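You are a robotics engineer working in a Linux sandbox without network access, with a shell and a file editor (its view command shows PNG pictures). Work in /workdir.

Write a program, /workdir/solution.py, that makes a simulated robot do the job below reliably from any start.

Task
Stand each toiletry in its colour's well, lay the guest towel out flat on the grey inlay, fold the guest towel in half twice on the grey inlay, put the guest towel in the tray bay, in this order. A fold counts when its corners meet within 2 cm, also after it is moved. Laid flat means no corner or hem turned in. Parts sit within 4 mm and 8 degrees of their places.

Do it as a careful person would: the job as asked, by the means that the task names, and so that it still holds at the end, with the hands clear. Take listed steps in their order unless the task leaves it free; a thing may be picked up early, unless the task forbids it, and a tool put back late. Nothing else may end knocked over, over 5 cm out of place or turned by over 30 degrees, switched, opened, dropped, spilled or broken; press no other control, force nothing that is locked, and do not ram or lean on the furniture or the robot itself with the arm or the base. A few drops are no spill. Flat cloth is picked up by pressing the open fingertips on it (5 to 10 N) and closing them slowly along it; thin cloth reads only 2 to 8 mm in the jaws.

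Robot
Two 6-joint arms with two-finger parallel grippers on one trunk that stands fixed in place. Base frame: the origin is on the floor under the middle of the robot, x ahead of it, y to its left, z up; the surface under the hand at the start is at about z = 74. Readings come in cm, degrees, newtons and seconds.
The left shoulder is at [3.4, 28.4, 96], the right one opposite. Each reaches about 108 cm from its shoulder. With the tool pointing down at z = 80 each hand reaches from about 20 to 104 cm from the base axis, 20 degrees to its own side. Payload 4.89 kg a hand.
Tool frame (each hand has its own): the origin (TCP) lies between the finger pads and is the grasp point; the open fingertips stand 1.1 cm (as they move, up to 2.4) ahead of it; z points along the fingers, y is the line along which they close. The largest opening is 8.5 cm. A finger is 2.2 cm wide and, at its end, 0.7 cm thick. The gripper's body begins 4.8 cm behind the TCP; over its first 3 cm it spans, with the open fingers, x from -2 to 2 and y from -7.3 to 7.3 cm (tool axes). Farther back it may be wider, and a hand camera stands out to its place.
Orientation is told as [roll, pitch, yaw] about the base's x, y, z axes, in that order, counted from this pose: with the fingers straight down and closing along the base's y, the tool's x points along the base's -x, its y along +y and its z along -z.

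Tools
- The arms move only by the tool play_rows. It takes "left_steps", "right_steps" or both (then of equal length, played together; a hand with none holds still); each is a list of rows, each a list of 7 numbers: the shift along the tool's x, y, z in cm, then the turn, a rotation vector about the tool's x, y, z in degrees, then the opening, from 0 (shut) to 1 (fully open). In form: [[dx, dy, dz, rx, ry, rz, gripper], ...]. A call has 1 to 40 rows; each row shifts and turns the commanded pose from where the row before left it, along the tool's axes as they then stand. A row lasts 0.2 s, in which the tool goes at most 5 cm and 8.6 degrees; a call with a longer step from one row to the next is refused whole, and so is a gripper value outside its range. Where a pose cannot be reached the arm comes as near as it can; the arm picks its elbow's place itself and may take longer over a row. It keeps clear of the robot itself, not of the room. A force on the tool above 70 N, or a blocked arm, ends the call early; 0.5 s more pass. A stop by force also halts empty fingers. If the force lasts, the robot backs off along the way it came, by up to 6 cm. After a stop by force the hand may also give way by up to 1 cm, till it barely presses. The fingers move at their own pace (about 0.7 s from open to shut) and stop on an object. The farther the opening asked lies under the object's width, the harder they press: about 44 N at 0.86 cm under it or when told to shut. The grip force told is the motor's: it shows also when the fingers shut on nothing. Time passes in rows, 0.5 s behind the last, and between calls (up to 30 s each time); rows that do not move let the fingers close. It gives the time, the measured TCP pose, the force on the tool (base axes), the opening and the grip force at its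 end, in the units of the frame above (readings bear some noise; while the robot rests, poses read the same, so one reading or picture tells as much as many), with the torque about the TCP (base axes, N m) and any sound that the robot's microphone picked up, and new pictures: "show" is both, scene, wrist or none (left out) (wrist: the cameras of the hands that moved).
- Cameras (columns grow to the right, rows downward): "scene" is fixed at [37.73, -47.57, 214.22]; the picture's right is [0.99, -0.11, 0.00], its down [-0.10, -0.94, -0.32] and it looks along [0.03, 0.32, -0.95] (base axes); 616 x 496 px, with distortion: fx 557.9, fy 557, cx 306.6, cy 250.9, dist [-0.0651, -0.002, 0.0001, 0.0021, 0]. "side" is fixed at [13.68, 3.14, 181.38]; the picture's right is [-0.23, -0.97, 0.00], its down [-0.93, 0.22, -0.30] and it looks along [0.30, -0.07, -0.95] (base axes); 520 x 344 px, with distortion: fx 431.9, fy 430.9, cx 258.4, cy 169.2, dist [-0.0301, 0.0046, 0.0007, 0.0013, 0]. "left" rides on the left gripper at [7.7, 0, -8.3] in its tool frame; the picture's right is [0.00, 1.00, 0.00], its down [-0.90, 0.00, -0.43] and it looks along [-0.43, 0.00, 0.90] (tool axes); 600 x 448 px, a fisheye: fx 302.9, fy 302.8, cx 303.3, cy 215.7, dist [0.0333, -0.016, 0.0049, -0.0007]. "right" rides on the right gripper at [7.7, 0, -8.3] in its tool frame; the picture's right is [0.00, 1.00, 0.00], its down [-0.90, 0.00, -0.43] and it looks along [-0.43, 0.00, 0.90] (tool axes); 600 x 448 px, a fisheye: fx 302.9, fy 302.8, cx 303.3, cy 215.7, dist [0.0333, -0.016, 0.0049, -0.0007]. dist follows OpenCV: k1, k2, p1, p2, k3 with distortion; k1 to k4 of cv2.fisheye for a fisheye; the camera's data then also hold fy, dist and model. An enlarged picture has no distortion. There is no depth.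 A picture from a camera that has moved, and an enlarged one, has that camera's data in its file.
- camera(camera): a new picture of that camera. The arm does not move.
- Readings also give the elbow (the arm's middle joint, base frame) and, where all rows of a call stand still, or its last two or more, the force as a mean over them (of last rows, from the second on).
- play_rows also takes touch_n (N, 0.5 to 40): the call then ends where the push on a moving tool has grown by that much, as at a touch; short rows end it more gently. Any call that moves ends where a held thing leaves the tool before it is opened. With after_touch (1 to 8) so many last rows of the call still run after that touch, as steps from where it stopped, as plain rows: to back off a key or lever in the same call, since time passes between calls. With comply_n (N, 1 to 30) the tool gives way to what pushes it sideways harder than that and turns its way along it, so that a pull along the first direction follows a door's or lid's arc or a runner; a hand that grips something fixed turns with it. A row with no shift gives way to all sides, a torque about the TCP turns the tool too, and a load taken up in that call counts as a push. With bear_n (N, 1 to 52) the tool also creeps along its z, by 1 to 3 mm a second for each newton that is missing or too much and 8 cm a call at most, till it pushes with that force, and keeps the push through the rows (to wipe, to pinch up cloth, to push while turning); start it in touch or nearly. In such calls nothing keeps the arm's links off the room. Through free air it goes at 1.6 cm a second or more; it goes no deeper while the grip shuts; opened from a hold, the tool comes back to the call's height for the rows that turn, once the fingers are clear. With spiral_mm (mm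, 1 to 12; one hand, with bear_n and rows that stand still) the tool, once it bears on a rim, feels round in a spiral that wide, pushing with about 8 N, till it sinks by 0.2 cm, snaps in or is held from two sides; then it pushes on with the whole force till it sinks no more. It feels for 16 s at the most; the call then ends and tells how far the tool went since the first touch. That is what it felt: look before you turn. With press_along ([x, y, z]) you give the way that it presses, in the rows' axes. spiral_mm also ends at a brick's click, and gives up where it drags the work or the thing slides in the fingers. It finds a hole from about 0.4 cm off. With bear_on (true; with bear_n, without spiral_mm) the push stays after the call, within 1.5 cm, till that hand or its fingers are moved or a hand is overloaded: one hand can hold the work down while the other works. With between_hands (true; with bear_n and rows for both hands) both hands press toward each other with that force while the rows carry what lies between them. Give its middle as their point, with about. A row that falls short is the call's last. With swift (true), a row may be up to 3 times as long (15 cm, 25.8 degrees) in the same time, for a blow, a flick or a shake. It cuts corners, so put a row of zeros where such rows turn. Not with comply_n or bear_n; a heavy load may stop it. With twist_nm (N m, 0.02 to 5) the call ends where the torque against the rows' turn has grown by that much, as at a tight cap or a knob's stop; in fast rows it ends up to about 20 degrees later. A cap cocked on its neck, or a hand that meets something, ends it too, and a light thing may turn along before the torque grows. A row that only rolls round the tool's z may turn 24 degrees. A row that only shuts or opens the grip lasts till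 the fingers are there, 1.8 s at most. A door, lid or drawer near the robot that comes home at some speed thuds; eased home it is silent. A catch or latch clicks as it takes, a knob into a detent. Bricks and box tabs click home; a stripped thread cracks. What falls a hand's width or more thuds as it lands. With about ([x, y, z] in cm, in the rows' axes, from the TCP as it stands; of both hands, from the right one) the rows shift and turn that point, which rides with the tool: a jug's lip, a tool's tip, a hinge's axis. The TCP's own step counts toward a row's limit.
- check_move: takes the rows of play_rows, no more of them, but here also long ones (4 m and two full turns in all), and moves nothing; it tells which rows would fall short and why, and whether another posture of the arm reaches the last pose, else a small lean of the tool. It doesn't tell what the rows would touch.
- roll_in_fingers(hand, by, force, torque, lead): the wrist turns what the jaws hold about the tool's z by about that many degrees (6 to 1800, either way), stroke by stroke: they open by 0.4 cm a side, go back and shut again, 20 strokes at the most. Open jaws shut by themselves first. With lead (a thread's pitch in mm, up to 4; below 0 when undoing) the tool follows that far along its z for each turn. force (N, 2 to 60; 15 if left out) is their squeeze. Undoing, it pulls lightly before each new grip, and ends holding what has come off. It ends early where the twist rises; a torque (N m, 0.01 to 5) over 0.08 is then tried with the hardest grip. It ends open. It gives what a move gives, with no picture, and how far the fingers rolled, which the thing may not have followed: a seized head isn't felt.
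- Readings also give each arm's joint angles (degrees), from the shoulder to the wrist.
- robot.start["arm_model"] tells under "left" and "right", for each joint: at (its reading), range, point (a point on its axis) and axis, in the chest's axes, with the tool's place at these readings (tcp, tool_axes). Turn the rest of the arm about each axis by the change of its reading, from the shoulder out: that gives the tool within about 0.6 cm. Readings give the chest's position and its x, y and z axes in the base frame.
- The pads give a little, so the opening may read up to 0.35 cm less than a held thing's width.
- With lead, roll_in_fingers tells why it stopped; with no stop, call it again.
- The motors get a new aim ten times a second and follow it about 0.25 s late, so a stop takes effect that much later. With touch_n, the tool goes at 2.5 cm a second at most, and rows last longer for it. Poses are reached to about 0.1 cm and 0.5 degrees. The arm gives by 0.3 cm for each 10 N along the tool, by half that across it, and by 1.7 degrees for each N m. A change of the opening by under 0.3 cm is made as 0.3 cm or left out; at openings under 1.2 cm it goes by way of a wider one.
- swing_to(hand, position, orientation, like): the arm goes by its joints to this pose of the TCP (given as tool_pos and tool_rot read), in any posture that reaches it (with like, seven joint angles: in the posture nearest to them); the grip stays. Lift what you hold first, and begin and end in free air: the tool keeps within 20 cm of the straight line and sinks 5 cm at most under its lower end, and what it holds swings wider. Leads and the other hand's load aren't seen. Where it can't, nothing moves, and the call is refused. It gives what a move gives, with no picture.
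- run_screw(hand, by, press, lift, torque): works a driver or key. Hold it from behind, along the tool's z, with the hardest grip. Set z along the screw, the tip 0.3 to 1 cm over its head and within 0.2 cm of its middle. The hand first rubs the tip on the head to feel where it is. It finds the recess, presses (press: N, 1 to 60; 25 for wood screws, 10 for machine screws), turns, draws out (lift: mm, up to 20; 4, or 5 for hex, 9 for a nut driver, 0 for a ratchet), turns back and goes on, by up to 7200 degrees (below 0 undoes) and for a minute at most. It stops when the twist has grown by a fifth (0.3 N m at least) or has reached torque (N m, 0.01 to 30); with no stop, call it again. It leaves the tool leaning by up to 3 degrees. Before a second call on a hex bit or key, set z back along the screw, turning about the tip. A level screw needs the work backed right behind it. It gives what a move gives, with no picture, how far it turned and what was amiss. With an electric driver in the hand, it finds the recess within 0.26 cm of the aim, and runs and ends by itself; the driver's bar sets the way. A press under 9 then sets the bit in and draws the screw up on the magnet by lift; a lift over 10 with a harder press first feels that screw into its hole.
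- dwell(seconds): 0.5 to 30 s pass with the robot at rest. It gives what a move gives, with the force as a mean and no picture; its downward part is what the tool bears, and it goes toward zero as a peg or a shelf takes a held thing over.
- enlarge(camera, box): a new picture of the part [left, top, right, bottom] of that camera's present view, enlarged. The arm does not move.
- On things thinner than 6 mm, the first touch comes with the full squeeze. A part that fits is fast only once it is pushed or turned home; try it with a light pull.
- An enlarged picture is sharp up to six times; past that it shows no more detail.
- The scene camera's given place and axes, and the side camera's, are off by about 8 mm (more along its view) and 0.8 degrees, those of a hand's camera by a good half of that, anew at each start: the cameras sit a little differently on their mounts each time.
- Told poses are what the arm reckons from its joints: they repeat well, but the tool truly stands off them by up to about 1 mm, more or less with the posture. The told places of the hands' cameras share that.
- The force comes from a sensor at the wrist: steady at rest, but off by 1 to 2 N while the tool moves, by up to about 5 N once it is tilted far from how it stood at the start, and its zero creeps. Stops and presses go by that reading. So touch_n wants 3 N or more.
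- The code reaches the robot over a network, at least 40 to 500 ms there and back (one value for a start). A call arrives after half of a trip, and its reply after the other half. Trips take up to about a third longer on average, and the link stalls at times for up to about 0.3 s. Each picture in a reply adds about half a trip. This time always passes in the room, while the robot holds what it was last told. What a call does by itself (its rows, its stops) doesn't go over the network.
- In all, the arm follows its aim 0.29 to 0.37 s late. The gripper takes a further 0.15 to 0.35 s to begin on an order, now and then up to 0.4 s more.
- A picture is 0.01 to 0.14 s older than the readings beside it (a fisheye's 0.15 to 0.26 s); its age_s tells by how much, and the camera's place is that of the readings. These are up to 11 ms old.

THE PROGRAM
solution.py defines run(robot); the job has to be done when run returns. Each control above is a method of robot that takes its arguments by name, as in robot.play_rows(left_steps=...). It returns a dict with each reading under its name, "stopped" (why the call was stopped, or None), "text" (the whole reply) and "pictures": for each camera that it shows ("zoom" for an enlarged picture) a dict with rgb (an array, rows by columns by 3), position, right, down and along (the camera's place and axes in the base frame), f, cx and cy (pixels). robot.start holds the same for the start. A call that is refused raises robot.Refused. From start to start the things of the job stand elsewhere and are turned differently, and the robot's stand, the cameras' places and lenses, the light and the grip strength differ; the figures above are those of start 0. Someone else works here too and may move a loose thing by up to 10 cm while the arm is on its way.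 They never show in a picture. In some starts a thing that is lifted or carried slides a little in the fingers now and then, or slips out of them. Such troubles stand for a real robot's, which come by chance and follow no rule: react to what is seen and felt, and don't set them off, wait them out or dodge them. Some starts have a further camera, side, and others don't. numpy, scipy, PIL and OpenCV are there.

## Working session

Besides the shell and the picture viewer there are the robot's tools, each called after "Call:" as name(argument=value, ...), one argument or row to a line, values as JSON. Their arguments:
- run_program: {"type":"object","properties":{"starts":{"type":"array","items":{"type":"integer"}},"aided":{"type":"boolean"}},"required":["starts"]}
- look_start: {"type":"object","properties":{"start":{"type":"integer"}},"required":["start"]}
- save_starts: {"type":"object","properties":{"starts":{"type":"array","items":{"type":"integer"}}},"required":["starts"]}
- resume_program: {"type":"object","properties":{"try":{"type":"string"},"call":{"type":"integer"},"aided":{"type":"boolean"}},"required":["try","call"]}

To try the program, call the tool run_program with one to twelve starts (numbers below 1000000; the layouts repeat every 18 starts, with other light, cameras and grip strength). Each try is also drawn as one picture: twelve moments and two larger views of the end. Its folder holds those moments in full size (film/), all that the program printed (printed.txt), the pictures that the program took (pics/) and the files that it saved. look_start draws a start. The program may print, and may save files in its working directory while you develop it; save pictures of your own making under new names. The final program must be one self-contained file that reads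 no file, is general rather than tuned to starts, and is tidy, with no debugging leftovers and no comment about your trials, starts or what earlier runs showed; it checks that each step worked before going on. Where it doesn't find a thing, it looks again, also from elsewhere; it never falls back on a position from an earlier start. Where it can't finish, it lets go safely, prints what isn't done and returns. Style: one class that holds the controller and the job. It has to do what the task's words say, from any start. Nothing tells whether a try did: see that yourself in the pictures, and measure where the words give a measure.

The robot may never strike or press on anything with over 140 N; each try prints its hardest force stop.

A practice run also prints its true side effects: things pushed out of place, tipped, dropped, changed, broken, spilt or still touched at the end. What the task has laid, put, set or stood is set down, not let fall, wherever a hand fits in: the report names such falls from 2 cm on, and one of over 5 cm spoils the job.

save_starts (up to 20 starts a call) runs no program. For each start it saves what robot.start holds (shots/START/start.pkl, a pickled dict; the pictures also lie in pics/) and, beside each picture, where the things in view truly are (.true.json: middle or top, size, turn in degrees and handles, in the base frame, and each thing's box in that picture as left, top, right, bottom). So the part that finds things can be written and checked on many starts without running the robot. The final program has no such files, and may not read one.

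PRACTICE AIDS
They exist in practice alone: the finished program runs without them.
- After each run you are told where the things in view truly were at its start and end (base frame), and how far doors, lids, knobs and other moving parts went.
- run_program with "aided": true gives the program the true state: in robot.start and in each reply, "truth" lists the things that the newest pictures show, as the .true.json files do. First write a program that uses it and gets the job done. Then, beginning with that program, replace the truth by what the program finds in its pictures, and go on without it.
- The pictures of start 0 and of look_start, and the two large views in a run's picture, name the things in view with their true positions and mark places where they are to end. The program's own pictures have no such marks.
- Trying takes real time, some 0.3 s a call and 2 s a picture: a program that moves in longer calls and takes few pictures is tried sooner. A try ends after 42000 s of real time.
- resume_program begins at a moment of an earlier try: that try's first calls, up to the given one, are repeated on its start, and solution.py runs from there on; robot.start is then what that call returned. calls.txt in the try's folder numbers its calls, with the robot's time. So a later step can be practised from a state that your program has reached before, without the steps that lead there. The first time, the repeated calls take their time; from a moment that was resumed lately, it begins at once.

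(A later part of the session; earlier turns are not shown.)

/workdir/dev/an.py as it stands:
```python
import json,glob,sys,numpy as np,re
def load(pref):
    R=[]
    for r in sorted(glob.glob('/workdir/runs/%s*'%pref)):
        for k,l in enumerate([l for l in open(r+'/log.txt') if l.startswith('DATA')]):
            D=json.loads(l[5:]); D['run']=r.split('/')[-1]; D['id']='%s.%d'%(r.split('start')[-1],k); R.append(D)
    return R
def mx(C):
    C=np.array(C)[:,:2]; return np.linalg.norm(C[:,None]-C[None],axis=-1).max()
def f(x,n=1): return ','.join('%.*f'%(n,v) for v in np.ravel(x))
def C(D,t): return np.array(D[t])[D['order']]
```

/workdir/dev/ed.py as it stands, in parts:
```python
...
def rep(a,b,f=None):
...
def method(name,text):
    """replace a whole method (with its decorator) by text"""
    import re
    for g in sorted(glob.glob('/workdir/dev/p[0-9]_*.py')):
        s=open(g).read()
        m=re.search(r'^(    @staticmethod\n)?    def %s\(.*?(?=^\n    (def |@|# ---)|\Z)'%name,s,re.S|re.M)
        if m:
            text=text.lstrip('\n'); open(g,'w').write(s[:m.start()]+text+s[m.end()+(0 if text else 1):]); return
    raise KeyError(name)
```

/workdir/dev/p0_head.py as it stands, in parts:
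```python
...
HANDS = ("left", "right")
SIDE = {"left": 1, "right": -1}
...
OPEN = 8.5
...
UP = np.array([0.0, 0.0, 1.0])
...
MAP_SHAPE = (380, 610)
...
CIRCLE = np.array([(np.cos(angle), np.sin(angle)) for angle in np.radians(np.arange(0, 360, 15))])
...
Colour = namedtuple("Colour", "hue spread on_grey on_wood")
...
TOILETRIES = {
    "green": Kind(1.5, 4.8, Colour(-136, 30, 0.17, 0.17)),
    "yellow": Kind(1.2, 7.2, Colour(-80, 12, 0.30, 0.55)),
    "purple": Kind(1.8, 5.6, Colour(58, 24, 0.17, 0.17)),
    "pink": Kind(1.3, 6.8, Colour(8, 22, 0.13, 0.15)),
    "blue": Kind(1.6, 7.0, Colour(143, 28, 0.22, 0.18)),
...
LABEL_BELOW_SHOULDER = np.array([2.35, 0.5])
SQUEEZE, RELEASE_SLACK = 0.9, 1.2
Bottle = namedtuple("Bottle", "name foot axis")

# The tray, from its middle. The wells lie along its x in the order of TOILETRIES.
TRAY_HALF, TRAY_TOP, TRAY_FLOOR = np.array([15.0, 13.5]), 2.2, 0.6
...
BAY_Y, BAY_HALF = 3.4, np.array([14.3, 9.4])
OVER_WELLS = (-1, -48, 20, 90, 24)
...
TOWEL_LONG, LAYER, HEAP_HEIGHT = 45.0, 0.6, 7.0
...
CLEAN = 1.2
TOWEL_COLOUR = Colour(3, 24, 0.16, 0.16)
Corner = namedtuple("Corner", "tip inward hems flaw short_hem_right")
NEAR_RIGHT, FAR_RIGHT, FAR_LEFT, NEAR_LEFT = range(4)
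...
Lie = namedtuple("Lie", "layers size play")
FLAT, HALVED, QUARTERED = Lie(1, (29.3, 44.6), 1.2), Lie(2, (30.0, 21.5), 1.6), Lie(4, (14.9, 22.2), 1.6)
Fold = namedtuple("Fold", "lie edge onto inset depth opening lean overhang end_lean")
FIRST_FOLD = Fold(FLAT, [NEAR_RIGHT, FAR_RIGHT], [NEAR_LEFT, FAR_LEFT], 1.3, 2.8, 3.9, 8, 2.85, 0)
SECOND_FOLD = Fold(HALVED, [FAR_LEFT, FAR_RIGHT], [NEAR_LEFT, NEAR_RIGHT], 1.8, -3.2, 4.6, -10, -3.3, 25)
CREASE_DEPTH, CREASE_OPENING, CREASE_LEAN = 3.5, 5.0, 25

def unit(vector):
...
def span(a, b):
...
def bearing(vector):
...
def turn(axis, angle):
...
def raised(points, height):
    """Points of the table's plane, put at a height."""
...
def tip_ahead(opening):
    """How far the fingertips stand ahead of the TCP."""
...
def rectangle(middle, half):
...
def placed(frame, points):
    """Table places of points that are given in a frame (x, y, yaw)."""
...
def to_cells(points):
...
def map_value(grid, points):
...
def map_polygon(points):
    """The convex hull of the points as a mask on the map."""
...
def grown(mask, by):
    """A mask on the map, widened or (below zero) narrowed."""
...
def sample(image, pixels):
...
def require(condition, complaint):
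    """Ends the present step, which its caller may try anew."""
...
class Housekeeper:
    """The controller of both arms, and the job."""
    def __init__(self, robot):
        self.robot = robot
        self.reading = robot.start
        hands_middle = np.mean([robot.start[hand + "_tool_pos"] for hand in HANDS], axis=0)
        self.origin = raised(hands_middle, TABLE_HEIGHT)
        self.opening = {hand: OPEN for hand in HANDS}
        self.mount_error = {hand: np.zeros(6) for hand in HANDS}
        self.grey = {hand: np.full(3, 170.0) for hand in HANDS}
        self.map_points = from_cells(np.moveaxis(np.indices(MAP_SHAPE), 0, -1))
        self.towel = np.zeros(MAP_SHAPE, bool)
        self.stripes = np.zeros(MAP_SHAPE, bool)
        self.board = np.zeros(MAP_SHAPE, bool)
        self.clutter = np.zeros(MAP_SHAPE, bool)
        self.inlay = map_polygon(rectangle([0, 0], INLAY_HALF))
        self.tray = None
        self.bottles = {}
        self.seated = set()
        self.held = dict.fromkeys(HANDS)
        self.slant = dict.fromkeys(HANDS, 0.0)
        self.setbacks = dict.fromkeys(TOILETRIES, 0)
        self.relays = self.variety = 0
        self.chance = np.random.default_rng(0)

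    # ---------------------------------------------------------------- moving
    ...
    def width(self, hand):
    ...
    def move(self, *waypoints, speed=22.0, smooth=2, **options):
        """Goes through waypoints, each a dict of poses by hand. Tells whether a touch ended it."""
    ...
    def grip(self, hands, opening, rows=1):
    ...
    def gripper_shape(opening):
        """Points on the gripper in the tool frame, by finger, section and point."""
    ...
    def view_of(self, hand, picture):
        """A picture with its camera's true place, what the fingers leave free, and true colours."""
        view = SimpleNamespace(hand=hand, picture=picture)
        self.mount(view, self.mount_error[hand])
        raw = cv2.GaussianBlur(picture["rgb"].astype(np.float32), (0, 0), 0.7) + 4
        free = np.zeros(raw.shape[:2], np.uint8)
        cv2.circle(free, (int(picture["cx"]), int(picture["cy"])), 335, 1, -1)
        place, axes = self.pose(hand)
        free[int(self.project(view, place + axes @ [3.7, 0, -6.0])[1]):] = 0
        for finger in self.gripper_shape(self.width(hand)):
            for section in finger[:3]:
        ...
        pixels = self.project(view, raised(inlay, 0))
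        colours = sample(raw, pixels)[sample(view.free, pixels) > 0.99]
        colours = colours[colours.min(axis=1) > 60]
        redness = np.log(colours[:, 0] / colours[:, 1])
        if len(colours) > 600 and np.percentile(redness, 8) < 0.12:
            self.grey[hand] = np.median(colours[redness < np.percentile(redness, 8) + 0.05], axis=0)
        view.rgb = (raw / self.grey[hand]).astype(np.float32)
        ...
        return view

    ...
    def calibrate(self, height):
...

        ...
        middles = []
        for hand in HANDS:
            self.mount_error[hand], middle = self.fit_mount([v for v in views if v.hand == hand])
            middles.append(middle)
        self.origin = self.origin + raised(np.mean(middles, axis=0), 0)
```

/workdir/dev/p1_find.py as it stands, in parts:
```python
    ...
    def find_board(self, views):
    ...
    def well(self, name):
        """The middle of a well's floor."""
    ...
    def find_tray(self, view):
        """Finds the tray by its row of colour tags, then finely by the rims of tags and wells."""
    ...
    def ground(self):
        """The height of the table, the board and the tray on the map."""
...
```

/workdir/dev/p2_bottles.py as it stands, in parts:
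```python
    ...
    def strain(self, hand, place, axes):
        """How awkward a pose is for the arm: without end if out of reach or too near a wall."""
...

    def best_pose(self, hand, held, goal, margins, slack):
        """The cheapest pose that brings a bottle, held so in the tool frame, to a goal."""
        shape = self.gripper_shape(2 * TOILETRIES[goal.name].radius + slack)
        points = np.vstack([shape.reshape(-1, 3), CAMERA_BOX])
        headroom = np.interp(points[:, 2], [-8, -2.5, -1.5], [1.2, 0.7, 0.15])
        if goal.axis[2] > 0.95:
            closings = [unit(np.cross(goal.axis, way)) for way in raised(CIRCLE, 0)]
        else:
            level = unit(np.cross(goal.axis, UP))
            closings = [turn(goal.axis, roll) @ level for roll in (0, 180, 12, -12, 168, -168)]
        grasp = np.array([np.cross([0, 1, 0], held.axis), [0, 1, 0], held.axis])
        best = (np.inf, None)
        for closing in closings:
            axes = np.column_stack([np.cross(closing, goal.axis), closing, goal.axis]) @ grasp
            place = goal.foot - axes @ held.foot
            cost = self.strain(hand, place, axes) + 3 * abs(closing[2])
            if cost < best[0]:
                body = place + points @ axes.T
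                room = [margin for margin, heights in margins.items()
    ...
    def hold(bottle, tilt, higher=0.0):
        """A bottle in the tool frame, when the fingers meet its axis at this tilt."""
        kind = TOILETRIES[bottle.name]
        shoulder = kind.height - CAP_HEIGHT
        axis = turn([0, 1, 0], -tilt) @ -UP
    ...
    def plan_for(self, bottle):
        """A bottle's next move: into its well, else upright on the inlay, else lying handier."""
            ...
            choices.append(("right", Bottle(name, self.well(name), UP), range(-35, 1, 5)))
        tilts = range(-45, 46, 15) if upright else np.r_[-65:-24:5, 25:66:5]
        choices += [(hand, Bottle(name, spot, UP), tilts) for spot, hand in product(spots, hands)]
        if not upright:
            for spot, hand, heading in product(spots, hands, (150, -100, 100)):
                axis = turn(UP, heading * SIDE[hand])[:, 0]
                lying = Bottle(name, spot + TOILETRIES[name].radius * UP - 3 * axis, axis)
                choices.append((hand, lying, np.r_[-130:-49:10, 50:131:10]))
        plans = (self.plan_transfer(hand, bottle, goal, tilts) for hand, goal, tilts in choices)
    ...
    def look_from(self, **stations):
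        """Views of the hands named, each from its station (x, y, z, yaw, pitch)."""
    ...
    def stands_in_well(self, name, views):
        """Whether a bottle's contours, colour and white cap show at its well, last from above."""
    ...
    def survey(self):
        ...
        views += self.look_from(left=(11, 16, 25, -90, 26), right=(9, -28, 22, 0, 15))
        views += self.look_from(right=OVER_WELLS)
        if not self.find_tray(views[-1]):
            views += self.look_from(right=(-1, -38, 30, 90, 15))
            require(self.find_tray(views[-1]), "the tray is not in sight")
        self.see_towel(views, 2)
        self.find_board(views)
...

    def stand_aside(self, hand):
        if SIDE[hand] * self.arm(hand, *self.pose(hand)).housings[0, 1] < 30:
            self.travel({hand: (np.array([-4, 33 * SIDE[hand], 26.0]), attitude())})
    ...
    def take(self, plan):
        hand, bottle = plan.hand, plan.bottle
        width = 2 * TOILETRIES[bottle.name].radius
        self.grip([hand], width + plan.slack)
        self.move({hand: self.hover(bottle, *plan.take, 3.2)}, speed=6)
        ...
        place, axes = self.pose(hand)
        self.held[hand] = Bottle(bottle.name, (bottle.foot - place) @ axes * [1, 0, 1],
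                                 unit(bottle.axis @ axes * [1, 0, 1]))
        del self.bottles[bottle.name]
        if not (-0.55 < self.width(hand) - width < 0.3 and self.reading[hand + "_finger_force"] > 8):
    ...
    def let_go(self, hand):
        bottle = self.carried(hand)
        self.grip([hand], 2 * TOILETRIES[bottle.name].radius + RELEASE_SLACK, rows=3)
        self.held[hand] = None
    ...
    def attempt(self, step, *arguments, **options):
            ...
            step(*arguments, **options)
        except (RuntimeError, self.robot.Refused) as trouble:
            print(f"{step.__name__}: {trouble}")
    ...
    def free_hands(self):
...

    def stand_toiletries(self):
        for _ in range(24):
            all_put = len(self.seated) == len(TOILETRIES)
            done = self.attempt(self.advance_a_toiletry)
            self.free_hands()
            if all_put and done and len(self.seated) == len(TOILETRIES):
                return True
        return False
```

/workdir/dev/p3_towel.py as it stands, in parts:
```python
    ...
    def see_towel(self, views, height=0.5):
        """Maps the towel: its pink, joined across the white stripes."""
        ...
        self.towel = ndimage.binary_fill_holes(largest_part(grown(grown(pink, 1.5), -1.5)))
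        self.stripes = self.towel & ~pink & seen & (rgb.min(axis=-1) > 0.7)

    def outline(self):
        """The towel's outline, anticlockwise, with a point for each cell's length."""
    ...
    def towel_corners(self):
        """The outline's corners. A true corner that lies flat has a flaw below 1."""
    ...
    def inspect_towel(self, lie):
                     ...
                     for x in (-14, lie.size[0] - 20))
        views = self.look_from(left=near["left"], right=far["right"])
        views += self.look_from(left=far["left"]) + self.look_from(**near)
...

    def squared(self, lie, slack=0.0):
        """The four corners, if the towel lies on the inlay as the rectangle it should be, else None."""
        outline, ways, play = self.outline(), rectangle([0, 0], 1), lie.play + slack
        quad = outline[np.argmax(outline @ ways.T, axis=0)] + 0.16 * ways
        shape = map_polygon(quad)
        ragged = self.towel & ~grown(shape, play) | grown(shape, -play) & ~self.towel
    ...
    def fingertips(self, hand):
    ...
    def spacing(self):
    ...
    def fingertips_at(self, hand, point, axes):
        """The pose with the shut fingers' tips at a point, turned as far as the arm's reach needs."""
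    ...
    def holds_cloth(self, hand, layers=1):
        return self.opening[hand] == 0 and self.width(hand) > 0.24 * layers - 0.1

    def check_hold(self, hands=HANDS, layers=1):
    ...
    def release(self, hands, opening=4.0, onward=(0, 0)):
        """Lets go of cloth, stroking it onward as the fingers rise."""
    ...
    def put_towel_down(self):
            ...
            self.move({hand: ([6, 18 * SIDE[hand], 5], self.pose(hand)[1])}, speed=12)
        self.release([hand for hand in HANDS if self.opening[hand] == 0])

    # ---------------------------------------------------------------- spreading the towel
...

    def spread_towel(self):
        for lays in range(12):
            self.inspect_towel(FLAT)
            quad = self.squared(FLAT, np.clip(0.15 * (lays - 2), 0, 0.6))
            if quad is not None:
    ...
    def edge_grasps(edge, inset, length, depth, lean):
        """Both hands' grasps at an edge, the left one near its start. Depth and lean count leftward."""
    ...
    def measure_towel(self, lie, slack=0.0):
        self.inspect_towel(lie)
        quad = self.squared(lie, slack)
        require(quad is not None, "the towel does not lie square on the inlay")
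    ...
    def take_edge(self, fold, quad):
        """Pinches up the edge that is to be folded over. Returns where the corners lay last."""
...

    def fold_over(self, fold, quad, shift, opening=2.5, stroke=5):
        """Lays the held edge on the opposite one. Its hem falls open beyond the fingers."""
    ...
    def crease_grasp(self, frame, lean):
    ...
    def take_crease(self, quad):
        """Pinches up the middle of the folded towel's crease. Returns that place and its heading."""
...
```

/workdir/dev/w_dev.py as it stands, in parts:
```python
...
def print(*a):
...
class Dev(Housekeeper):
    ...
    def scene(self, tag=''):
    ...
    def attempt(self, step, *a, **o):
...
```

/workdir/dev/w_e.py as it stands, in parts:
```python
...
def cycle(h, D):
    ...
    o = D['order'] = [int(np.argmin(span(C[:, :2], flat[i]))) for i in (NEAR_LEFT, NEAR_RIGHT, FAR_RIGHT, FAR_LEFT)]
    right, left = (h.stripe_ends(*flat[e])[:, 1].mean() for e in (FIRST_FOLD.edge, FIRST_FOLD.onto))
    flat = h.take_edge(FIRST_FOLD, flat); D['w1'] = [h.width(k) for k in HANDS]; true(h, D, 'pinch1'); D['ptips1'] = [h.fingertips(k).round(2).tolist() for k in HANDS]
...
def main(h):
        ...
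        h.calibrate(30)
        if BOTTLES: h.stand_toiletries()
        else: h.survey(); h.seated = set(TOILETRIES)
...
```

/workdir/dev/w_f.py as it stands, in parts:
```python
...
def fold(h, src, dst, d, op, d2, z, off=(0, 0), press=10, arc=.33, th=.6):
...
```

```bash
cd /workdir/dev; python3 - <<'EOF'
from an import *
from scipy.optimize import minimize
R=[D for D in load('042') if 'bay' in D]
def rel(D,t):
    c=C(D,t); d=(c-c[0])[:,:2]
    return np.c_[-d[:,1],d[:,0]] if t=='bay' else d
one=np.array([[(C(D,'one')[1]-C(D,'one')[0])[:2],(C(D,'one')[2]-C(D,'one')[3])[:2]] for D in R])
two=np.array([rel(D,'two') for D in R]); car=np.array([rel(D,'bay')-rel(D,'two') for D in R])
w=np.array([D['w1'] for D in R]); comp=np.interp(w,[.3,.42],[.9,0])
one[:,:,1]+=comp; two[:,1:3,1]+=comp; print('miss',f(one[:,:,1].mean(0),2),f(one[:,:,1].std(0),2))
def M(A): return np.linalg.norm(A[...,:,None,:]-A[...,None,:,:],axis=-1).max((-1,-2))
def ev(p):
    ds,dy1,dx2,dy2=p; T=two+np.array([[0,0],[ds,dy1],[dx2-ds,dy1+dy2],[dx2,dy2]])
    return np.linalg.norm(one+[ds,dy1],axis=-1).max(1),M(T),M(T[:,None]+car[None])
def cost(p):
    o,a,b=ev(p); m=np.maximum(np.maximum(o,a)[:,None],b); return (1/(1+np.exp(-(m-1.95)/.12))).mean()
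r=minimize(cost,np.zeros(4)+.05,method='Powell')
for p in (r.x,[0,-.35,-.6,-.4],[-.15,-.35,-.65,-.4],[-.35,-.35,-.75,-.4]):
    o,a,b=ev(p); print(f(p,2),'one %.2f two %.2f bay %.2f any %.2f two|bay %.2f'%((o>2).mean(),(a>2).mean(),(b>2).mean(),(np.maximum(np.maximum(o,a)[:,None],b)>2).mean(),(np.maximum(a[:,None],b)>2).mean()))
d=np.array([np.r_[C(D,'one')[0,:2]-D['quad0'][3],C(D,'one')[3,:2]-D['quad0'][2],C(D,'two')[0,:2]-D['quad0'][3]] for D in R]); print('drift',f(d.mean(0),2),f(d.std(0),2))
EOF
```

```text
miss 0.22,0.49 0.59,0.41
-0.11,-0.38,-0.56,-0.40 one 0.02 two 0.02 bay 0.16 any 0.18 two|bay 0.16
0.00,-0.35,-0.60,-0.40 one 0.02 two 0.12 bay 0.18 any 0.24 two|bay 0.22
-0.15,-0.35,-0.65,-0.40 one 0.02 two 0.05 bay 0.14 any 0.17 two|bay 0.17
-0.35,-0.35,-0.75,-0.40 one 0.05 two 0.05 bay 0.12 any 0.17 two|bay 0.15
drift -0.01,-0.14,0.06,-0.14,0.30,-0.09 0.16,0.26,0.13,0.21,0.22,0.24
```

```bash
cd /workdir/dev; mkdir -p old/c6; cp p?_*.py old/c6/; python3 - <<'EOF'
from ed import *
# seeing
rep('''        colours = sample(raw, pixels)[sample(view.free, pixels) > 0.99]
        colours = colours[colours.min(axis=1) > 60]
        redness = np.log(colours[:, 0] / colours[:, 1])
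        if len(colours) > 600 and np.percentile(redness, 8) < 0.12:
''','''        colours = np.maximum(sample(raw, pixels), 60)
        redness = ndimage.maximum_filter(np.log(colours[..., 0] / colours[..., 1]), 5)
        usable = (sample(view.free, pixels) > 0.99) & (colours.min(axis=-1) > 60)
        colours, redness = colours[usable], redness[usable]
        if len(colours) > 600 and np.percentile(redness, 8) < 0.13:
''')
rep('TOWEL_COLOUR = Colour(3, 24, 0.16, 0.16)','TOWEL_COLOUR = Colour(3, 24, 0.11, 0.11)')
rep('''        self.stripes = np.zeros(MAP_SHAPE, bool)
''','''        self.stripes = np.zeros(MAP_SHAPE, bool)
        self.shades = np.zeros(MAP_SHAPE, np.float32)
''')
rep('''(rgb.min(axis=-1) > 0.7)
''','''(rgb.min(axis=-1) > 0.7)
        self.shades = rgb[..., 1] * self.towel
''')
rep('''views = self.look_from(left=near["left"], right=far["right"])''','''views = self.look_from(left=(-9, 33 - lie.size[1] / 2, 24, -90, 18), right=far["right"])''')
method('stripe_ends','''
    def stripe_end(self, corner, toward):
        """At a corner of a short hem: how far the top layer's stripe ends short of the layers
        under it, and how far it runs inside the corner."""
        along = unit(toward - corner)
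        inward = np.array([along[1], -along[0]])
        inward *= np.sign((self.map_points[self.towel].mean(axis=0) - corner) @ inward)
        points = corner + np.mgrid[-2:5:0.1, 0:6:0.1].transpose(1, 2, 0) @ [along, inward]
        shades = sample(self.shades, to_cells(points)[..., ::-1])
        pink, white = np.percentile(shades[-15:], [50, 92])
        require(white > 1.08 * pink, "a corner of the towel does not show its stripe")
        stripe = np.clip(1.6 * (shades - pink) / (white - pink) - 0.3, 0, 1)
        columns = np.arange(stripe.shape[1])
        stripe *= np.abs(columns - ndimage.uniform_filter1d(stripe[-20:-10].mean(axis=0), 12).argmax()) < 11
        change = np.abs(stripe[3:-15] - stripe[:-18]).sum(axis=1)
        end = np.flatnonzero((change == ndimage.maximum_filter1d(change, 7)) & (change > 3)).max(initial=0)
        edge = np.argmax(map_value(self.towel, points)[:, :35].any(axis=1))
        return 0.1 * np.array([end + 1.5 - edge,
                               np.average(columns, weights=stripe[end + 4:end + 10].sum(axis=0) + 1e-6)])

    def stripe_margins(self, hem):
        return np.array([self.stripe_end(*hem)[1], self.stripe_end(*hem[::-1])[1]])
''')
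rep('''        outline, ways, play = self.outline(), rectangle([0, 0], 1), lie.play + slack
        quad = outline[np.argmax(outline @ ways.T, axis=0)] + 0.16 * ways
''','''        quad, play = self.outermost(), lie.play + slack
''')
rep('''    def squared(self''','''    def outermost(self):
        """The outline's four outermost points, anticlockwise from the near right one."""
        outline, ways = self.outline(), rectangle([0, 0], 1)
        return outline[np.argmax(outline @ ways.T, axis=0)] + 0.16 * ways

    def squared(self''')
rep('self.width(hand) > 0.24 * layers - 0.1','self.width(hand) > np.interp(layers, [1, 2, 4], [0.14, 0.46, 0.72])')
EOF
cat > t_top.py <<'EOF'
from off import *
import an
from multiprocessing import Pool
def job(D):
    run='/workdir/runs/'+D['run']; o={}
    def see(ids,z):
        h,vs=load(run,ids); h.see_towel(vs,z); return h,h.outermost()
    n=D['n_flat0']; h,flat=see(range(n-5,n),.5); o['dq']=flat-D['quad0']
    right,left=(h.stripe_margins(flat[e]) for e in (FIRST_FOLD.edge,FIRST_FOLD.onto)); o['m']=np.r_[right,left]
    n=D['n_one']; h,half=see(range(n-5,n),1); o['misses']=right.mean()+.14-h.stripe_margins(flat[FIRST_FOLD.onto]); o['sx']=half[3,0]-flat[3,0]
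    n=D['n_two']; h,q=see(range(n-5,n),2.2); lag,v=h.stripe_end(q[3],q[2]); o['lag']=lag; o['topy']=q[3,1]-v+left.mean()-flat[3,1]+.1; o['base']=flat[3,0]+.3-q[3,0]
    n=D['n_bay']; h,q=see([n+1,n+2],2.6); o['lagb'],v=h.stripe_end(q[2],q[1]); o['vb']=v-left.mean()
    return o
if __name__=='__main__':
    R=[D for D in an.load('042') if 'bay' in D]
    O=Pool(2).map(job,R); pickle.dump((R,O),open('/tmp/top.pkl','wb'))
EOF
python3 t_top.py; cat > t_top2.py <<'EOF'
from an import *
import pickle
R,O=pickle.load(open('/tmp/top.pkl','rb')); g=lambda k:np.array([o[k] for o in O])
def rel(D,t):
    c=C(D,t); d=(c-c[0])[:,:2]
    return np.c_[-d[:,1],d[:,0]] if t=='bay' else d
one,two,bay=(np.array([rel(D,t) for D in R]) for t in ('one','two','bay'))
def e(n,x): print(n,f(x.mean(0),2),'sd',f(x.std(0),2),'range',f(x.min(0)),f(x.max(0)))
e('dq',g('dq').reshape(-1,8)); m=g('m'); e('m',np.c_[np.sort(m,1)])
e('miss',g('misses')-np.c_[one[:,1,1],one[:,2,1]-one[:,3,1]]); e('sx',g('sx')-two[:,1,0]); e('lag',g('lag')-two[:,3,0]+two[:,:,0].min(1)); e('topy',g('topy')-two[:,3,1]); e('base',g('base')+two[:,:,0].min(1)); e('lagb',g('lagb')-bay[:,3,0]+bay[:,:,0].min(1))
inner=np.c_[g('misses')[:,0],g('topy')+g('misses')[:,1]]; e('inner',inner-two[:,1:3,1])
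t2=np.array([mx(D['two']) for D in R]); tb=np.array([mx(D['bay']) for D in R])
inner-=(inner-two[:,1:3,1]).mean(0)
g2=np.maximum(np.hypot(g('base'),np.abs(inner).max(1)),np.hypot(g('lag'),np.abs(inner-g('topy')[:,None]).max(1))); e('gap2',g2-t2)
gb=np.hypot(g('lagb'),np.abs(inner-g('topy')[:,None]-.4).max(1)); e('gapb',gb-tb); e('lagb only',g('lagb')-tb)
print(' '.join('%.1f/%.1f'%p for p in sorted(zip(gb,tb))))
EOF
python3 t_top2.py
```

```text
dq -0.05,-0.05,0.07,-0.03,0.04,0.05,-0.06,0.03 sd 0.10,0.08,0.09,0.08,0.11,0.09,0.08,0.08 range -0.3,-0.3,-0.1,-0.2,-0.2,-0.2,-0.2,-0.1 0.1,0.1,0.3,0.1,0.3,0.2,0.1,0.2
m 1.87,1.97,3.07,3.15 sd 0.07,0.07,0.10,0.08 range 1.7,1.8,2.8,3.0 2.0,2.1,3.3,3.4
miss 0.22,0.11 sd 0.30,0.27 range -0.3,-0.5 0.8,0.6
sx 0.14 sd 0.37 range -0.5 1.1
lag 0.23 sd 0.22 range -0.1 0.8
topy 0.05 sd 0.26 range -0.6 0.5
base -0.18 sd 0.37 range -0.9 0.5
lagb -0.25 sd 0.23 range -1.1 0.2
inner 0.06,-0.06 sd 0.25,0.34 range -0.4,-0.9 0.5,0.6
gap2 0.22 sd 0.25 range -0.3 0.7
gapb -0.24 sd 0.27 range -1.0 0.2
lagb only -0.42 sd 0.33 range -1.3 0.1
0.5/1.3 0.8/1.8 0.9/1.3 0.9/0.8 0.9/1.2 0.9/1.3 1.0/0.9 1.2/1.6 1.2/1.2 1.2/1.4 1.3/1.8 1.3/1.5 1.3/1.5 1.3/1.6 1.3/1.4 1.3/1.5 1.3/1.5 1.3/1.6 1.3/1.2 1.4/1.6 1.4/1.2 1.4/1.8 1.4/1.6 1.4/1.4 1.5/1.6 1.6/2.0 1.6/1.7 1.6/2.1 1.6/2.2 1.7/2.7 1.7/1.7 1.7/2.0 1.8/1.7 1.8/2.1 1.9/2.0 2.0/2.2 2.1/2.3 2.1/2.4 2.2/2.5 2.4/2.4 2.5/2.6 2.5/2.3 2.7/2.7
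```

```bash
cd /workdir/dev; python3 - <<'EOF'
from ed import *
# endwise grasp
rep('''    def best_pose(self, hand, held, goal, margins, slack):
        """The cheapest pose that brings a bottle, held so in the tool frame, to a goal."""
        shape = self.gripper_shape(2 * TOILETRIES[goal.name].radius + slack)
''','''    @staticmethod
    def girth(held, slack=0.0):
        """The opening that fits around a bottle which is held so in the tool frame."""
        kind = TOILETRIES[held.name]
        return min((kind.height if abs(held.axis[1]) > 0.7 else 2 * kind.radius) + slack, OPEN)

    def best_pose(self, hand, held, goal, margins, slack):
        """The cheapest pose that brings a bottle, held so in the tool frame, to a goal."""
        shape = self.gripper_shape(self.girth(held, slack))
''')
rep('''            closings = [unit(np.cross(goal.axis, way)) for way in raised(CIRCLE, 0)]
        else:
            level = unit(np.cross(goal.axis, UP))
            closings = [turn(goal.axis, roll) @ level for roll in (0, 180, 12, -12, 168, -168)]
        grasp = np.array([np.cross([0, 1, 0], held.axis), [0, 1, 0], held.axis])
        best = (np.inf, None)
        for closing in closings:
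            axes = np.column_stack([np.cross(closing, goal.axis), closing, goal.axis]) @ grasp
            place = goal.foot - axes @ held.foot
            cost = self.strain(hand, place, axes) + 3 * abs(closing[2])
            if cost < best[0]:
''','''            normals = [unit(np.cross(goal.axis, way)) for way in raised(CIRCLE, 0)]
        else:
            normals = [turn(goal.axis, roll) @ unit(np.cross(goal.axis, UP)) for roll in range(0, 360, 12)]
        across = np.eye(3)[0 if abs(held.axis[1]) > 0.7 else 1]
        grasp = np.array([np.cross(across, held.axis), across, held.axis])
        best = (np.inf, None)
        for normal in normals:
            axes = np.column_stack([np.cross(normal, goal.axis), normal, goal.axis]) @ grasp
            place = goal.foot - axes @ held.foot
            cost = self.strain(hand, place, axes) + 3 * abs(axes[2, 1]) if abs(axes[2, 1]) < 0.3 else np.inf
            if cost < best[0]:
''')
rep('''        """A bottle in the tool frame, when the fingers meet its axis at this tilt."""
        kind = TOILETRIES[bottle.name]
''','''        """A bottle in the tool frame, when the fingers meet its axis at a tilt or take its ends."""
        kind = TOILETRIES[bottle.name]
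        if tilt is BY_ITS_ENDS:
            ahead = tip_ahead(kind.height) - min(kind.radius - 0.4, 1.1) + higher
            return Bottle(bottle.name, np.array([0, -kind.height / 2, ahead]), np.array([0.0, 1.0, 0.0]))
''')
rep('SQUEEZE, RELEASE_SLACK = 0.9, 1.2\n','SQUEEZE, RELEASE_SLACK = 0.9, 1.2\nBY_ITS_ENDS = None\n')
rep('''        width = 2 * TOILETRIES[bottle.name].radius
        self.grip([hand], width + plan.slack)''','''        width = self.girth(plan.held)
        self.grip([hand], self.girth(plan.held, plan.slack))''')
rep('''        self.held[hand] = Bottle(bottle.name, (bottle.foot - place) @ axes * [1, 0, 1],
                                 unit(bottle.axis @ axes * [1, 0, 1]))
''','''        foot, axis = (bottle.foot - place) @ axes, bottle.axis @ axes
        foot[1], axis[1] = plan.held.foot[1], plan.held.axis[1]
        self.held[hand] = Bottle(bottle.name, foot, unit(axis))
''')
rep('''self.grip([hand], 2 * TOILETRIES[bottle.name].radius + RELEASE_SLACK, rows=3)''','''self.grip([hand], self.girth(self.held[hand], RELEASE_SLACK), rows=3)''')
EOF
cat > t_reach.py <<'EOF'
from off import *
from multiprocessing import Pool
h,vs=load('/workdir/runs/042_start39',[9,10,11,12,13]); h.find_tray(vs[-1]); h.see_towel(vs,2); h.find_board(vs)
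def job(a):
    name,x,y,hd=a; k=TOILETRIES[name]; ax=turn(UP,hd)[:,0]; g=map_value(h.ground(),np.array([x,y]))
    b=Bottle(name,np.array([x,y,g+k.radius])-ax*k.height/2,ax); h.bottles={name:b}; t=time.time(); p=h.plan_for(b)
    return ('.' if not p else 'E' if abs(p.held.axis[1])>.7 else 'U' if p.goal.axis[2]>.9 else 'L'),time.time()-t
if __name__=='__main__':
    Y=eval(sys.argv[2]); X=eval(sys.argv[1]); H=range(0,360,45); T=[]
    for name in sys.argv[3:]:
        for y in Y:
            r=Pool(2).map(job,[(name,x,y,hd) for x in X for hd in H]); T+=[t for _,t in r]; s=''.join(c for c,_ in r)
            print(name,y,' '.join(s[i:i+8] for i in range(0,len(s),8)))
    print('max t',max(T))
EOF
python3 - <<'EOF'
import sys; sys.path.insert(0,'/workdir/dev')
from ed import *
rep('''        if tilt is BY_ITS_ENDS:
            ahead = tip_ahead(kind.height) - min(kind.radius - 0.4, 1.1) + higher
            return Bottle(bottle.name, np.array([0, -kind.height / 2, ahead]), np.array([0.0, 1.0, 0.0]))
''','''        if tilt in BY_THE_ENDS:
            axis = np.array([0.0, SIDE[tilt], 0.0])
            ahead = tip_ahead(kind.height) - min(kind.radius - 0.4, 1.1) + higher
            return Bottle(bottle.name, ahead * UP - kind.height / 2 * axis, axis)
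''')
rep('''"""A bottle in the tool frame, when the fingers meet its axis at a tilt or take its ends."""''','''"""A bottle in the tool frame, when the fingers meet its axis at this tilt. In place of a tilt,
        a side tells where the cap is when the fingers take the bottle by its ends."""''')
rep('BY_ITS_ENDS = None\n','BY_THE_ENDS = ("left", "right")\n')
rep('''            for spot, hand, heading in product(spots, hands, (150, -100, 100)):
''','''            by_the_sides = [*range(-130, -49, 10), *range(50, 131, 10)]
            for tilts, spot, hand, heading in product((by_the_sides, BY_THE_ENDS), spots, hands, (150, -100, 100)):
''')
rep('''choices.append((hand, lying, np.r_[-130:-49:10, 50:131:10]))''','''choices.append((hand, lying, tilts))''')
rep('''else np.r_[-65:-24:5, 25:66:5]''','''else [*range(-65, -24, 5), *range(25, 66, 5)]''')
EOF
time python3 t_reach.py "[-18,0,18,32]" "[52,47,42,-25.6,-31,-37]" purple yellow; python3 t_reach.py "[-19,18,32]" "[-40,-50,-57]" purple
```

```text
purple 52 EELLEEUU E.L.E.UU E.L.E.UU E.L.E.U.
purple 47 ELLLEEUU ELLLEUUU ELLLEUUU ELLEEUUE
purple 42 LLLLLLUU LLLLUUUU LLLLLUUU ELLLEUUL
purple -25.6 UEUUUEUU U.U.U.U. LUUUUUUU LLUUUUUL
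purple -31 U.E.L.E. UUUUUUUU LUUUUUUU LLUUUUUL
purple -37 U.E.L.E. UUUUUULU LUUUUULU LLUUUULL
yellow 52 EELLEEUU E.L.EUUU E.L.E.UU E.L.E.U.
yellow 47 ELLLEEUU ELLLEUUU ELLLEUUU ELL.EUUU
yellow 42 LLLLLLUU LLLLUUUU LLLLLUUU ELLLEUUL
yellow -25.6 ULUUULUU EEUEEEUE LUUUUUUU LLUUUUUL
yellow -31 U.E.L.E. UUUUUUUU LUUUUUUU LLUUUUUL
yellow -37 U.E.L.E. UUUUUULU LUUUUULU LLUUUULL
max t 3.3615853786468506
purple -40 UUE.L.EL LUUUULLL LLUUULLL
purple -50 .U..L..L .UUU.LLL ELUUELLL
purple -57 EUUEELLE EUUUE.LL E.UUE.L.
max t 3.4549365043640137
real	3m21.779s
user	6m32.611s
sys	0m0.444s
```

```bash
cd /workdir/dev; python3 - <<'EOF'
from ed import *
rep('''FLAT, HALVED, QUARTERED = Lie(1, (29.3, 44.6), 1.2), Lie(2, (30.0, 21.5), 1.6), Lie(4, (14.9, 22.2), 1.6)
Fold = namedtuple("Fold", "lie edge onto inset depth opening lean overhang end_lean")
FIRST_FOLD = Fold(FLAT, [NEAR_RIGHT, FAR_RIGHT], [NEAR_LEFT, FAR_LEFT], 1.3, 2.8, 3.9, 8, 2.85, 0)
SECOND_FOLD = Fold(HALVED, [FAR_LEFT, FAR_RIGHT], [NEAR_LEFT, NEAR_RIGHT], 1.8, -3.2, 4.6, -10, -3.3, 25)
''','''FLAT, HALVED = Lie(1, (29.4, 44.6), 1.2), Lie(2, (30.2, 21.3), 2.0)
QUARTERED, STOWED = Lie(4, (14.9, 22.0), 2.0), Lie(4, (21.5, 14.9), 2.4)
Fold = namedtuple("Fold", "lie edge onto inset depth opening lean overhang end_lean")
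FIRST_FOLD = Fold(FLAT, [NEAR_RIGHT, FAR_RIGHT], [NEAR_LEFT, FAR_LEFT], 1.3, 2.8, 3.9, 8, 3.2, 0)
SECOND_FOLD = Fold(HALVED, [FAR_LEFT, FAR_RIGHT], [NEAR_LEFT, NEAR_RIGHT], 1.8, -3.2, 4.6, -10, -2.8, 25)
Half = namedtuple("Half", "quad lowest_corner margin overshoots")
CORNER_LIMIT = 2.0
''')
method('squared','''
    def squared(self, lie, area, slack=0.0):
        """The four corners, if the towel lies in an area as the rectangle it should be, else None."""
        quad, play = self.outermost(), lie.play + slack
        shape = map_polygon(quad)
        ragged = self.towel & ~grown(shape, play) | grown(shape, -play) & ~self.towel
        misfit = np.abs(span(quad, np.roll(quad, -1, axis=0)) - np.tile(lie.size, 2)).max()
        turned_in = lie is FLAT and sum(corner.flaw < play for corner in self.towel_corners()) < 4
        inside = map_value(grown(area, play - FLAT.play), quad).all()
        return quad if inside and misfit < play and not (ragged.any() or turned_in) else None
''')
rep('self.squared(FLAT, np.clip','self.squared(FLAT, self.inlay, np.clip')
rep('quad = self.squared(lie, slack)','quad = self.squared(lie, self.inlay, slack)')
rep('''        self.release([hand for hand in HANDS if self.opening[hand] == 0])
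''','''        for hand in HANDS:
            if self.opening[hand] == 0:
                self.release([hand])
''')
method('fold_over','''
    def fold_over(self, fold, quad, shift):
        """Lays the held edge on the opposite one, shifted along it. The hem falls open beyond the
        fingers, less far where they hold little of it."""
        source, target = self.edge(*quad[fold.edge]), self.edge(*quad[fold.onto])
        target[:2] = placed(target, [shift, 0])
        onward = unit(target[:2] - source[:2])
        way, low = span(source[:2], target[:2]) - 2 * abs(fold.depth), LAYER + fold.lie.layers
        farther = {hand: np.interp(self.width(hand), [0.3, 0.42], [0.9, 0]) * onward for hand in HANDS}
        waypoints = []
        for share, height in ((0.1, 0.1 * way + 0.8), (0.45, 0.42 * way + 1), (0.6, 0.42 * way + 1),
                              (0.97, low + 2.5), (1, low)):
            grasps = self.edge_grasps(source + share * (target - source), fold.inset, self.spacing(),
                                      fold.depth - share * (fold.depth + fold.overhang),
                                      fold.lean + share * (fold.end_lean - fold.lean))
            waypoints.append({
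                hand: self.fingertips_at(hand, raised(grasp.spot + share * farther[hand], height), grasp.axes)
                for hand, grasp in grasps.items()})
        self.move(*waypoints, speed=12, smooth=3)
        self.check_hold()
        self.release(HANDS, 2.5, 5 * onward)

    def fold_once(self, flat, limit):
        """Folds the right half over the left, set off by what the second fold will take up."""
        right, left = (self.stripe_margins(flat[hem]).mean() for hem in (FIRST_FOLD.edge, FIRST_FOLD.onto))
        flat = self.take_edge(FIRST_FOLD, flat)
        self.fold_over(FIRST_FOLD, flat, -1.05)
        half = self.measure_towel(HALVED)
        overshoots = right - self.stripe_margins(flat[FIRST_FOLD.onto])
        require(np.abs(overshoots).max() < limit - 0.65 and abs(half - flat)[NEAR_LEFT, 0] < limit,
                "the corners do not meet after the first fold")
        return Half(half, flat[NEAR_LEFT], left, overshoots)

    def fold_again(self, half, limit):
        """Folds the far half over the near one. Returns the outline's corners, and how far the
        two inner layers reach beyond the top layer's short hem."""
        quad = self.take_edge(SECOND_FOLD, half.quad)
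        near, far = self.stripe_margins(quad[FIRST_FOLD.onto]) + half.overshoots / 2
        self.fold_over(SECOND_FOLD, quad, near - far + 0.2)
        quad = self.measure_towel(QUARTERED)
        lag, margin = self.stripe_end(*quad[FIRST_FOLD.onto])
        top = quad[NEAR_LEFT] + [lag - 0.2, half.margin - margin]
        lowest = half.lowest_corner + [0.45, -0.1]
        inner = np.array([lowest[1], top[1]]) + half.overshoots
        corners = np.array([lowest, top, *([quad[NEAR_LEFT, 0], y] for y in inner)])
        require(span(corners[:, None], corners).max() < limit, "the corners do not meet after the second fold")
        return quad, inner - top[1]
''')
method('stow','''
    def look_at_tray(self):
        """Finds the tray anew, and returns the views that this took."""
        views = []
        for station in (OVER_WELLS, (-1, -38, 30, 90, 15)):
            views += self.look_from(right=station)
            if self.find_tray(views[-1]):
                return views
        raise RuntimeError("the tray is not in sight")

    def stow(self, quad):
        """Tows the folded towel by its crease, round a bend and over the tray's rim into the bay."""
        def stage(place, heading, height, lean):
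            grasp = self.crease_grasp(np.array([*place, heading]), lean)
            return {"right": self.fingertips_at("right", raised(place, height), grasp.axes)}

        self.look_at_tray()
        start = self.take_crease(quad)
        bend = [stage(placed(start, 11 * (way[::-1] - [0, 1])), start[2] - bearing(way), 4,
                      max(CREASE_LEAN - bearing(way), TOW_LEAN)) for way in CIRCLE[1:8]]
        crossing = [stage(placed(self.tray, [0, BAY_Y + y]), self.tray[2] - 90, height, lean)
                    for y, height, lean in ((18, 6, TOW_LEAN), (11, 6, TOW_LEAN), (5, 4.5, TOW_LEAN),
                                            (-2, 3.2, TOW_LEAN), (-4.6, 2.6, 5))]
        self.move(*bend, crossing[0], speed=10, smooth=3)
        self.check_hold(["right"], layers=3)
        self.move(*crossing[1:], speed=7, smooth=3)
        self.release(["right"])

    def gap_in_bay(self, overhangs):
        """How far the stowed towel's corners lie apart: towing draws the top layer back."""
        x, y = placed(self.tray, [0, BAY_Y])
        views = [self.look_from(right=(x + ahead, y + left, 24, 90, 18))[0]
                 for ahead, left in ((-8, -3), (9, -3), (10, 12))]
        self.see_towel(views, TRAY_FLOOR + 2)
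        quad = self.squared(STOWED, map_polygon(placed(self.tray, rectangle([0, BAY_Y], BAY_HALF - 0.6))))
        require(quad is not None, "the towel does not lie square in the bay")
        lag = self.stripe_end(quad[FAR_LEFT], quad[FAR_RIGHT])[0]
        return np.hypot(lag, np.abs(overhangs - 0.4).max())

    # ---------------------------------------------------------------- the job

    def see_to_towel(self, limit):
        """One go at the towel, which ends early where corners lie farther apart than the limit."""
        self.corner_gap = np.inf
        half = self.fold_once(self.spread_towel(), limit)
        quad, overhangs = self.fold_again(half, limit + 0.1)
        self.stow(quad)
        self.corner_gap = self.gap_in_bay(overhangs)
        require(self.corner_gap < limit, "the corners have parted on the way to the bay")

    def work(self):
        """Does the job. Returns what is left undone."""
        if not any(self.attempt(self.calibrate, height) for height in (30, 36, 25)):
            return ["everything, as the inlay was not found"]
        self.stand_toiletries()
        if self.tray is not None and self.bottles.keys() <= self.seated:
            for allowance in (-0.3, -0.3, -0.25, -0.2, -0.15, -0.1, 0, 0.2, 2):
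                if self.attempt(self.see_to_towel, CORNER_LIMIT + allowance):
                    break
                self.free_hands()
            self.stand_toiletries()
        for hand in HANDS:
            self.attempt(self.stand_aside, hand, always=True)
        undone = [f"the {name} toiletry in its well" for name in TOILETRIES if name not in self.seated]
        return undone + ["the towel, folded twice, in the bay"] * bool(self.corner_gap > CORNER_LIMIT)


def run(robot):
    undone = Housekeeper(robot).work()
    print("Not done: " + "; ".join(undone) if undone else "The job is done.")
''')
rep('CREASE_DEPTH, CREASE_OPENING, CREASE_LEAN = 3.5, 5.0, 25','CREASE_DEPTH, CREASE_OPENING, CREASE_LEAN, TOW_LEAN = 3.5, 5.0, 25, -12')
rep('''        views += self.look_from(right=OVER_WELLS)
        if not self.find_tray(views[-1]):
            views += self.look_from(right=(-1, -38, 30, 90, 15))
            require(self.find_tray(views[-1]), "the tray is not in sight")
''','''        views += self.look_at_tray()
''')
rep('''    def stand_aside(self, hand):
        if SIDE''','''    def stand_aside(self, hand, always=False):
        if always or SIDE''')
rep('''        self.relays = self.variety = 0
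''','''        self.relays = self.variety = 0
        self.corner_gap = np.inf
''')
rep('''    def spread_towel(self):
''','''    def spread_towel(self):
        """Lays the towel out till it is seen flat on the inlay. Returns its corners."""
        self.relays = self.variety = 0
''')
rep('except (RuntimeError, self.robot.Refused) as trouble:','except (RuntimeError, ValueError, LookupError, cv2.error, self.robot.Refused) as trouble:')
method('stand_toiletries','''
    def stand_toiletries(self):
        """Goes on till a survey shows each toiletry in its well."""
        for _ in range(30):
            all_put = len(self.seated) == len(TOILETRIES)
            done = self.attempt(self.advance_a_toiletry)
            self.free_hands()
            if all_put and done and len(self.seated) == len(TOILETRIES):
                return
''')
EOF
grep -n "def run" p3_towel.py; cat ../runs/042_start37/printed.txt | head -5; grep -B3 -A12 "not where it was" ../runs/042_start37/log.txt | grep -E "SURVEY|not where" | cut -c1-200;  grep -hE "^SURVEY" ../runs/0{35,42}_*/log.txt | awk '{print $3,$4,$5,$6}' | tr -d '[]' | awk '{if ($1<-1.5||$1>-.5||$2<-41||$2>-40) print}' | head
```

```text
482:def run(robot):
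None fails 6 real 10768
advance_a_toiletry: the purple toiletry is not where it was
SURVEY tray [ -0.82 -40.55   0.21] ['blue', 'orange', 'pink'] purple err -0.02,0.03,0.00 tilt 0/0 green err 0.01,-0.04,0.00 tilt 90/90 yellow err 0.00,0.01,-0.00 tilt 0/0 real 346
 -0.39 -40.61 -0.15
 -0.25 -40.56 -0.1
 -0.25 -40.63 -0.06
 -0.37 -40.76 0.6
 -0.84 -41.04 -0.16
```

```bash
cd /workdir/dev; cat > w_h.py <<'EOF'
import json, sys
MAXLAYS = 999
LIMIT = 7500
LEANS = (4, 8, 12)
def true(h, tag):
    C = h.scene(tag)
    if C is None and h.T: C = np.array(h.T['guest towel']['own_corners']) - h.origin
    h.D['n_' + tag] = h.n
    if C is not None: h.D[tag] = C.round(2).tolist()
    return C
def L(x): return np.round(x, 2).tolist()
require0 = require
def require(c, text):
    if text and text.startswith('the corners'):
        fr = sys._getframe(1); v = fr.f_locals; h = v['self']; D = h.D; name = fr.f_code.co_name
        if name == 'fold_once': true(h, 'one'); D.update(misses=L(v['overshoots']), quad1=L(v['half']), ok1=bool(c))
        elif name == 'fold_again': true(h, 'two'); D.update(est2=L(v['corners']), quad2=L(v['quad']), lag2=L(v['lag']), ok2=bool(c))
        else: true(h, 'bay'); D.update(gap=L(h.corner_gap), over=L(v['overhangs']), quad3=L(h.outermost() - h.tray[:2]), ok3=bool(c))
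    require0(c, text)
def fold_once(h, flat, limit):
    D = h.D; D['t1'] = h.reading['t']; D['lays'] = h.lays - D['lays0']; C = true(h, 'flat'); D['quad0'] = L(flat)
    if C is not None: D['order'] = [int(np.argmin(span(C[:, :2], flat[i]))) for i in (NEAR_LEFT, NEAR_RIGHT, FAR_RIGHT, FAR_LEFT)]
    return Housekeeper.fold_once(h, flat, limit)
def fold_over(h, fold, *a):
    h.tag = str(fold.lie.layers); h.D['w' + h.tag] = [h.width(k) for k in HANDS]; Housekeeper.fold_over(h, fold, *a)
def take_crease(h, q):
    r = Housekeeper.take_crease(h, q); h.tag = '3'; h.D['w3'] = h.width('right'); true(h, 'pinch3'); return r
def release(h, *a):
    if getattr(h, 'tag', None):
        k, h.tag = h.tag, None; h.D['tips' + k] = [L(h.fingertips(j)) for j in HANDS]; h.D['wend' + k] = [h.width(j) for j in HANDS]
    Housekeeper.release(h, *a)
def lay_out(h, c):
    h.lays += 1; assert not h.extra or time.time() - h.t0 < LIMIT + 900; Housekeeper.lay_out(h, c)
def see_to_towel(h, limit):
    global FIRST_FOLD
    FIRST_FOLD = FIRST_FOLD._replace(lean=int(h.rng.choice(LEANS)))
    h.D = dict(t0=h.reading['t'], lays0=h.lays, limit=limit, lean=FIRST_FOLD.lean); h.tag = None
    try: Housekeeper.see_to_towel(h, limit)
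    finally: print('DATA', json.dumps(h.D))
for m in (fold_once, fold_over, take_crease, release, lay_out, see_to_towel): setattr(Dev, m.__name__, m)
def main(h):
    h.rng = np.random.default_rng(int(abs(sum(h.robot.start['left_tool_pos'])) * 100)); h.extra = False
    undone = h.work(); print('WORK', undone, h.reading['t']); h.extra = True
    while time.time() - h.t0 < LIMIT:
        h.attempt(h.see_to_towel, 2.6); h.free_hands()
    return undone
EOF
./mk.sh h; python3 - <<'EOF'
from off import *
import an
# bay check and final survey on stored views
R=[D for D in an.load('042') if 'bay' in D]
for D in R[::4]:
    n=D['n_bay']; h,vs=load('/workdir/runs/'+D['run'],[n+1,n+2]); h.see_towel(vs,2.6)
    q=h.squared(STOWED, map_polygon(placed(h.tray, rectangle([0, BAY_Y], BAY_HALF - 0.6))))
    t=h.tray.copy(); h.seated=set(TOILETRIES); print(D['id'],q is not None,h.find_tray(vs[0]),h.tray-t,[int(h.stands_in_well(k,vs)) for k in TOILETRIES],end=' | ')
EOF
```

```text
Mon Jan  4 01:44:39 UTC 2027
28.0 True True [ 0.03 -0.05  0.02] [1, 1, 1, 1, 1, 1] | 29.0 True True [-0.02  0.25  0.11] [1, 1, 1, 1, 1, 1] | 29.4 True True [-0.02  0.28  0.01] [1, 1, 1, 1, 1, 1] | 30.4 True True [ 0.14 -0.35  0.36] [1, 1, 1, 1, 1, 1] | 32.3 True True [-0.04  0.28  0.21] [1, 1, 1, 1, 1, 1] | 34.3 True True [ 0.13  0.08 -0.52] [1, 1, 1, 1, 1, 1] | 35.3 True True [ 0.01  0.27 -0.01] [1, 1, 1, 1, 1, 1] | 36.1 True True [-0.02  0.2  -0.02] [1, 1, 1, 1, 1, 1] | 37.1 True True [-0.02  0.27  0.06] [1, 1, 1, 1, 1, 1] | 37.5 True True [-0.04  0.44 -0.16] [1, 1, 1, 1, 1, 1] | 39.3 True True [-0.1  -0.08  0.24] [1, 1, 0, 1, 1, 1] | 
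```

```bash
cd /workdir/dev; sed -i 's/^LIMIT = .*/LIMIT = 0/' w_h.py; sed -i 's/    undone = h.work()/    h.seated = set(); h.bottles = {}; h.opening = dict.fromkeys(HANDS, OPEN); undone = h.work()/' w_h.py; ./mk.sh h 042_start39; sed -n '150,153p' ../runs/042_start39/calls.txt | cut -c1-150
```

```text
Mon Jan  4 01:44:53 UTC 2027
150 303.5 s play_rows
151 307.9 s play_rows
152 308.0 s camera
153 308.4 s camera
```

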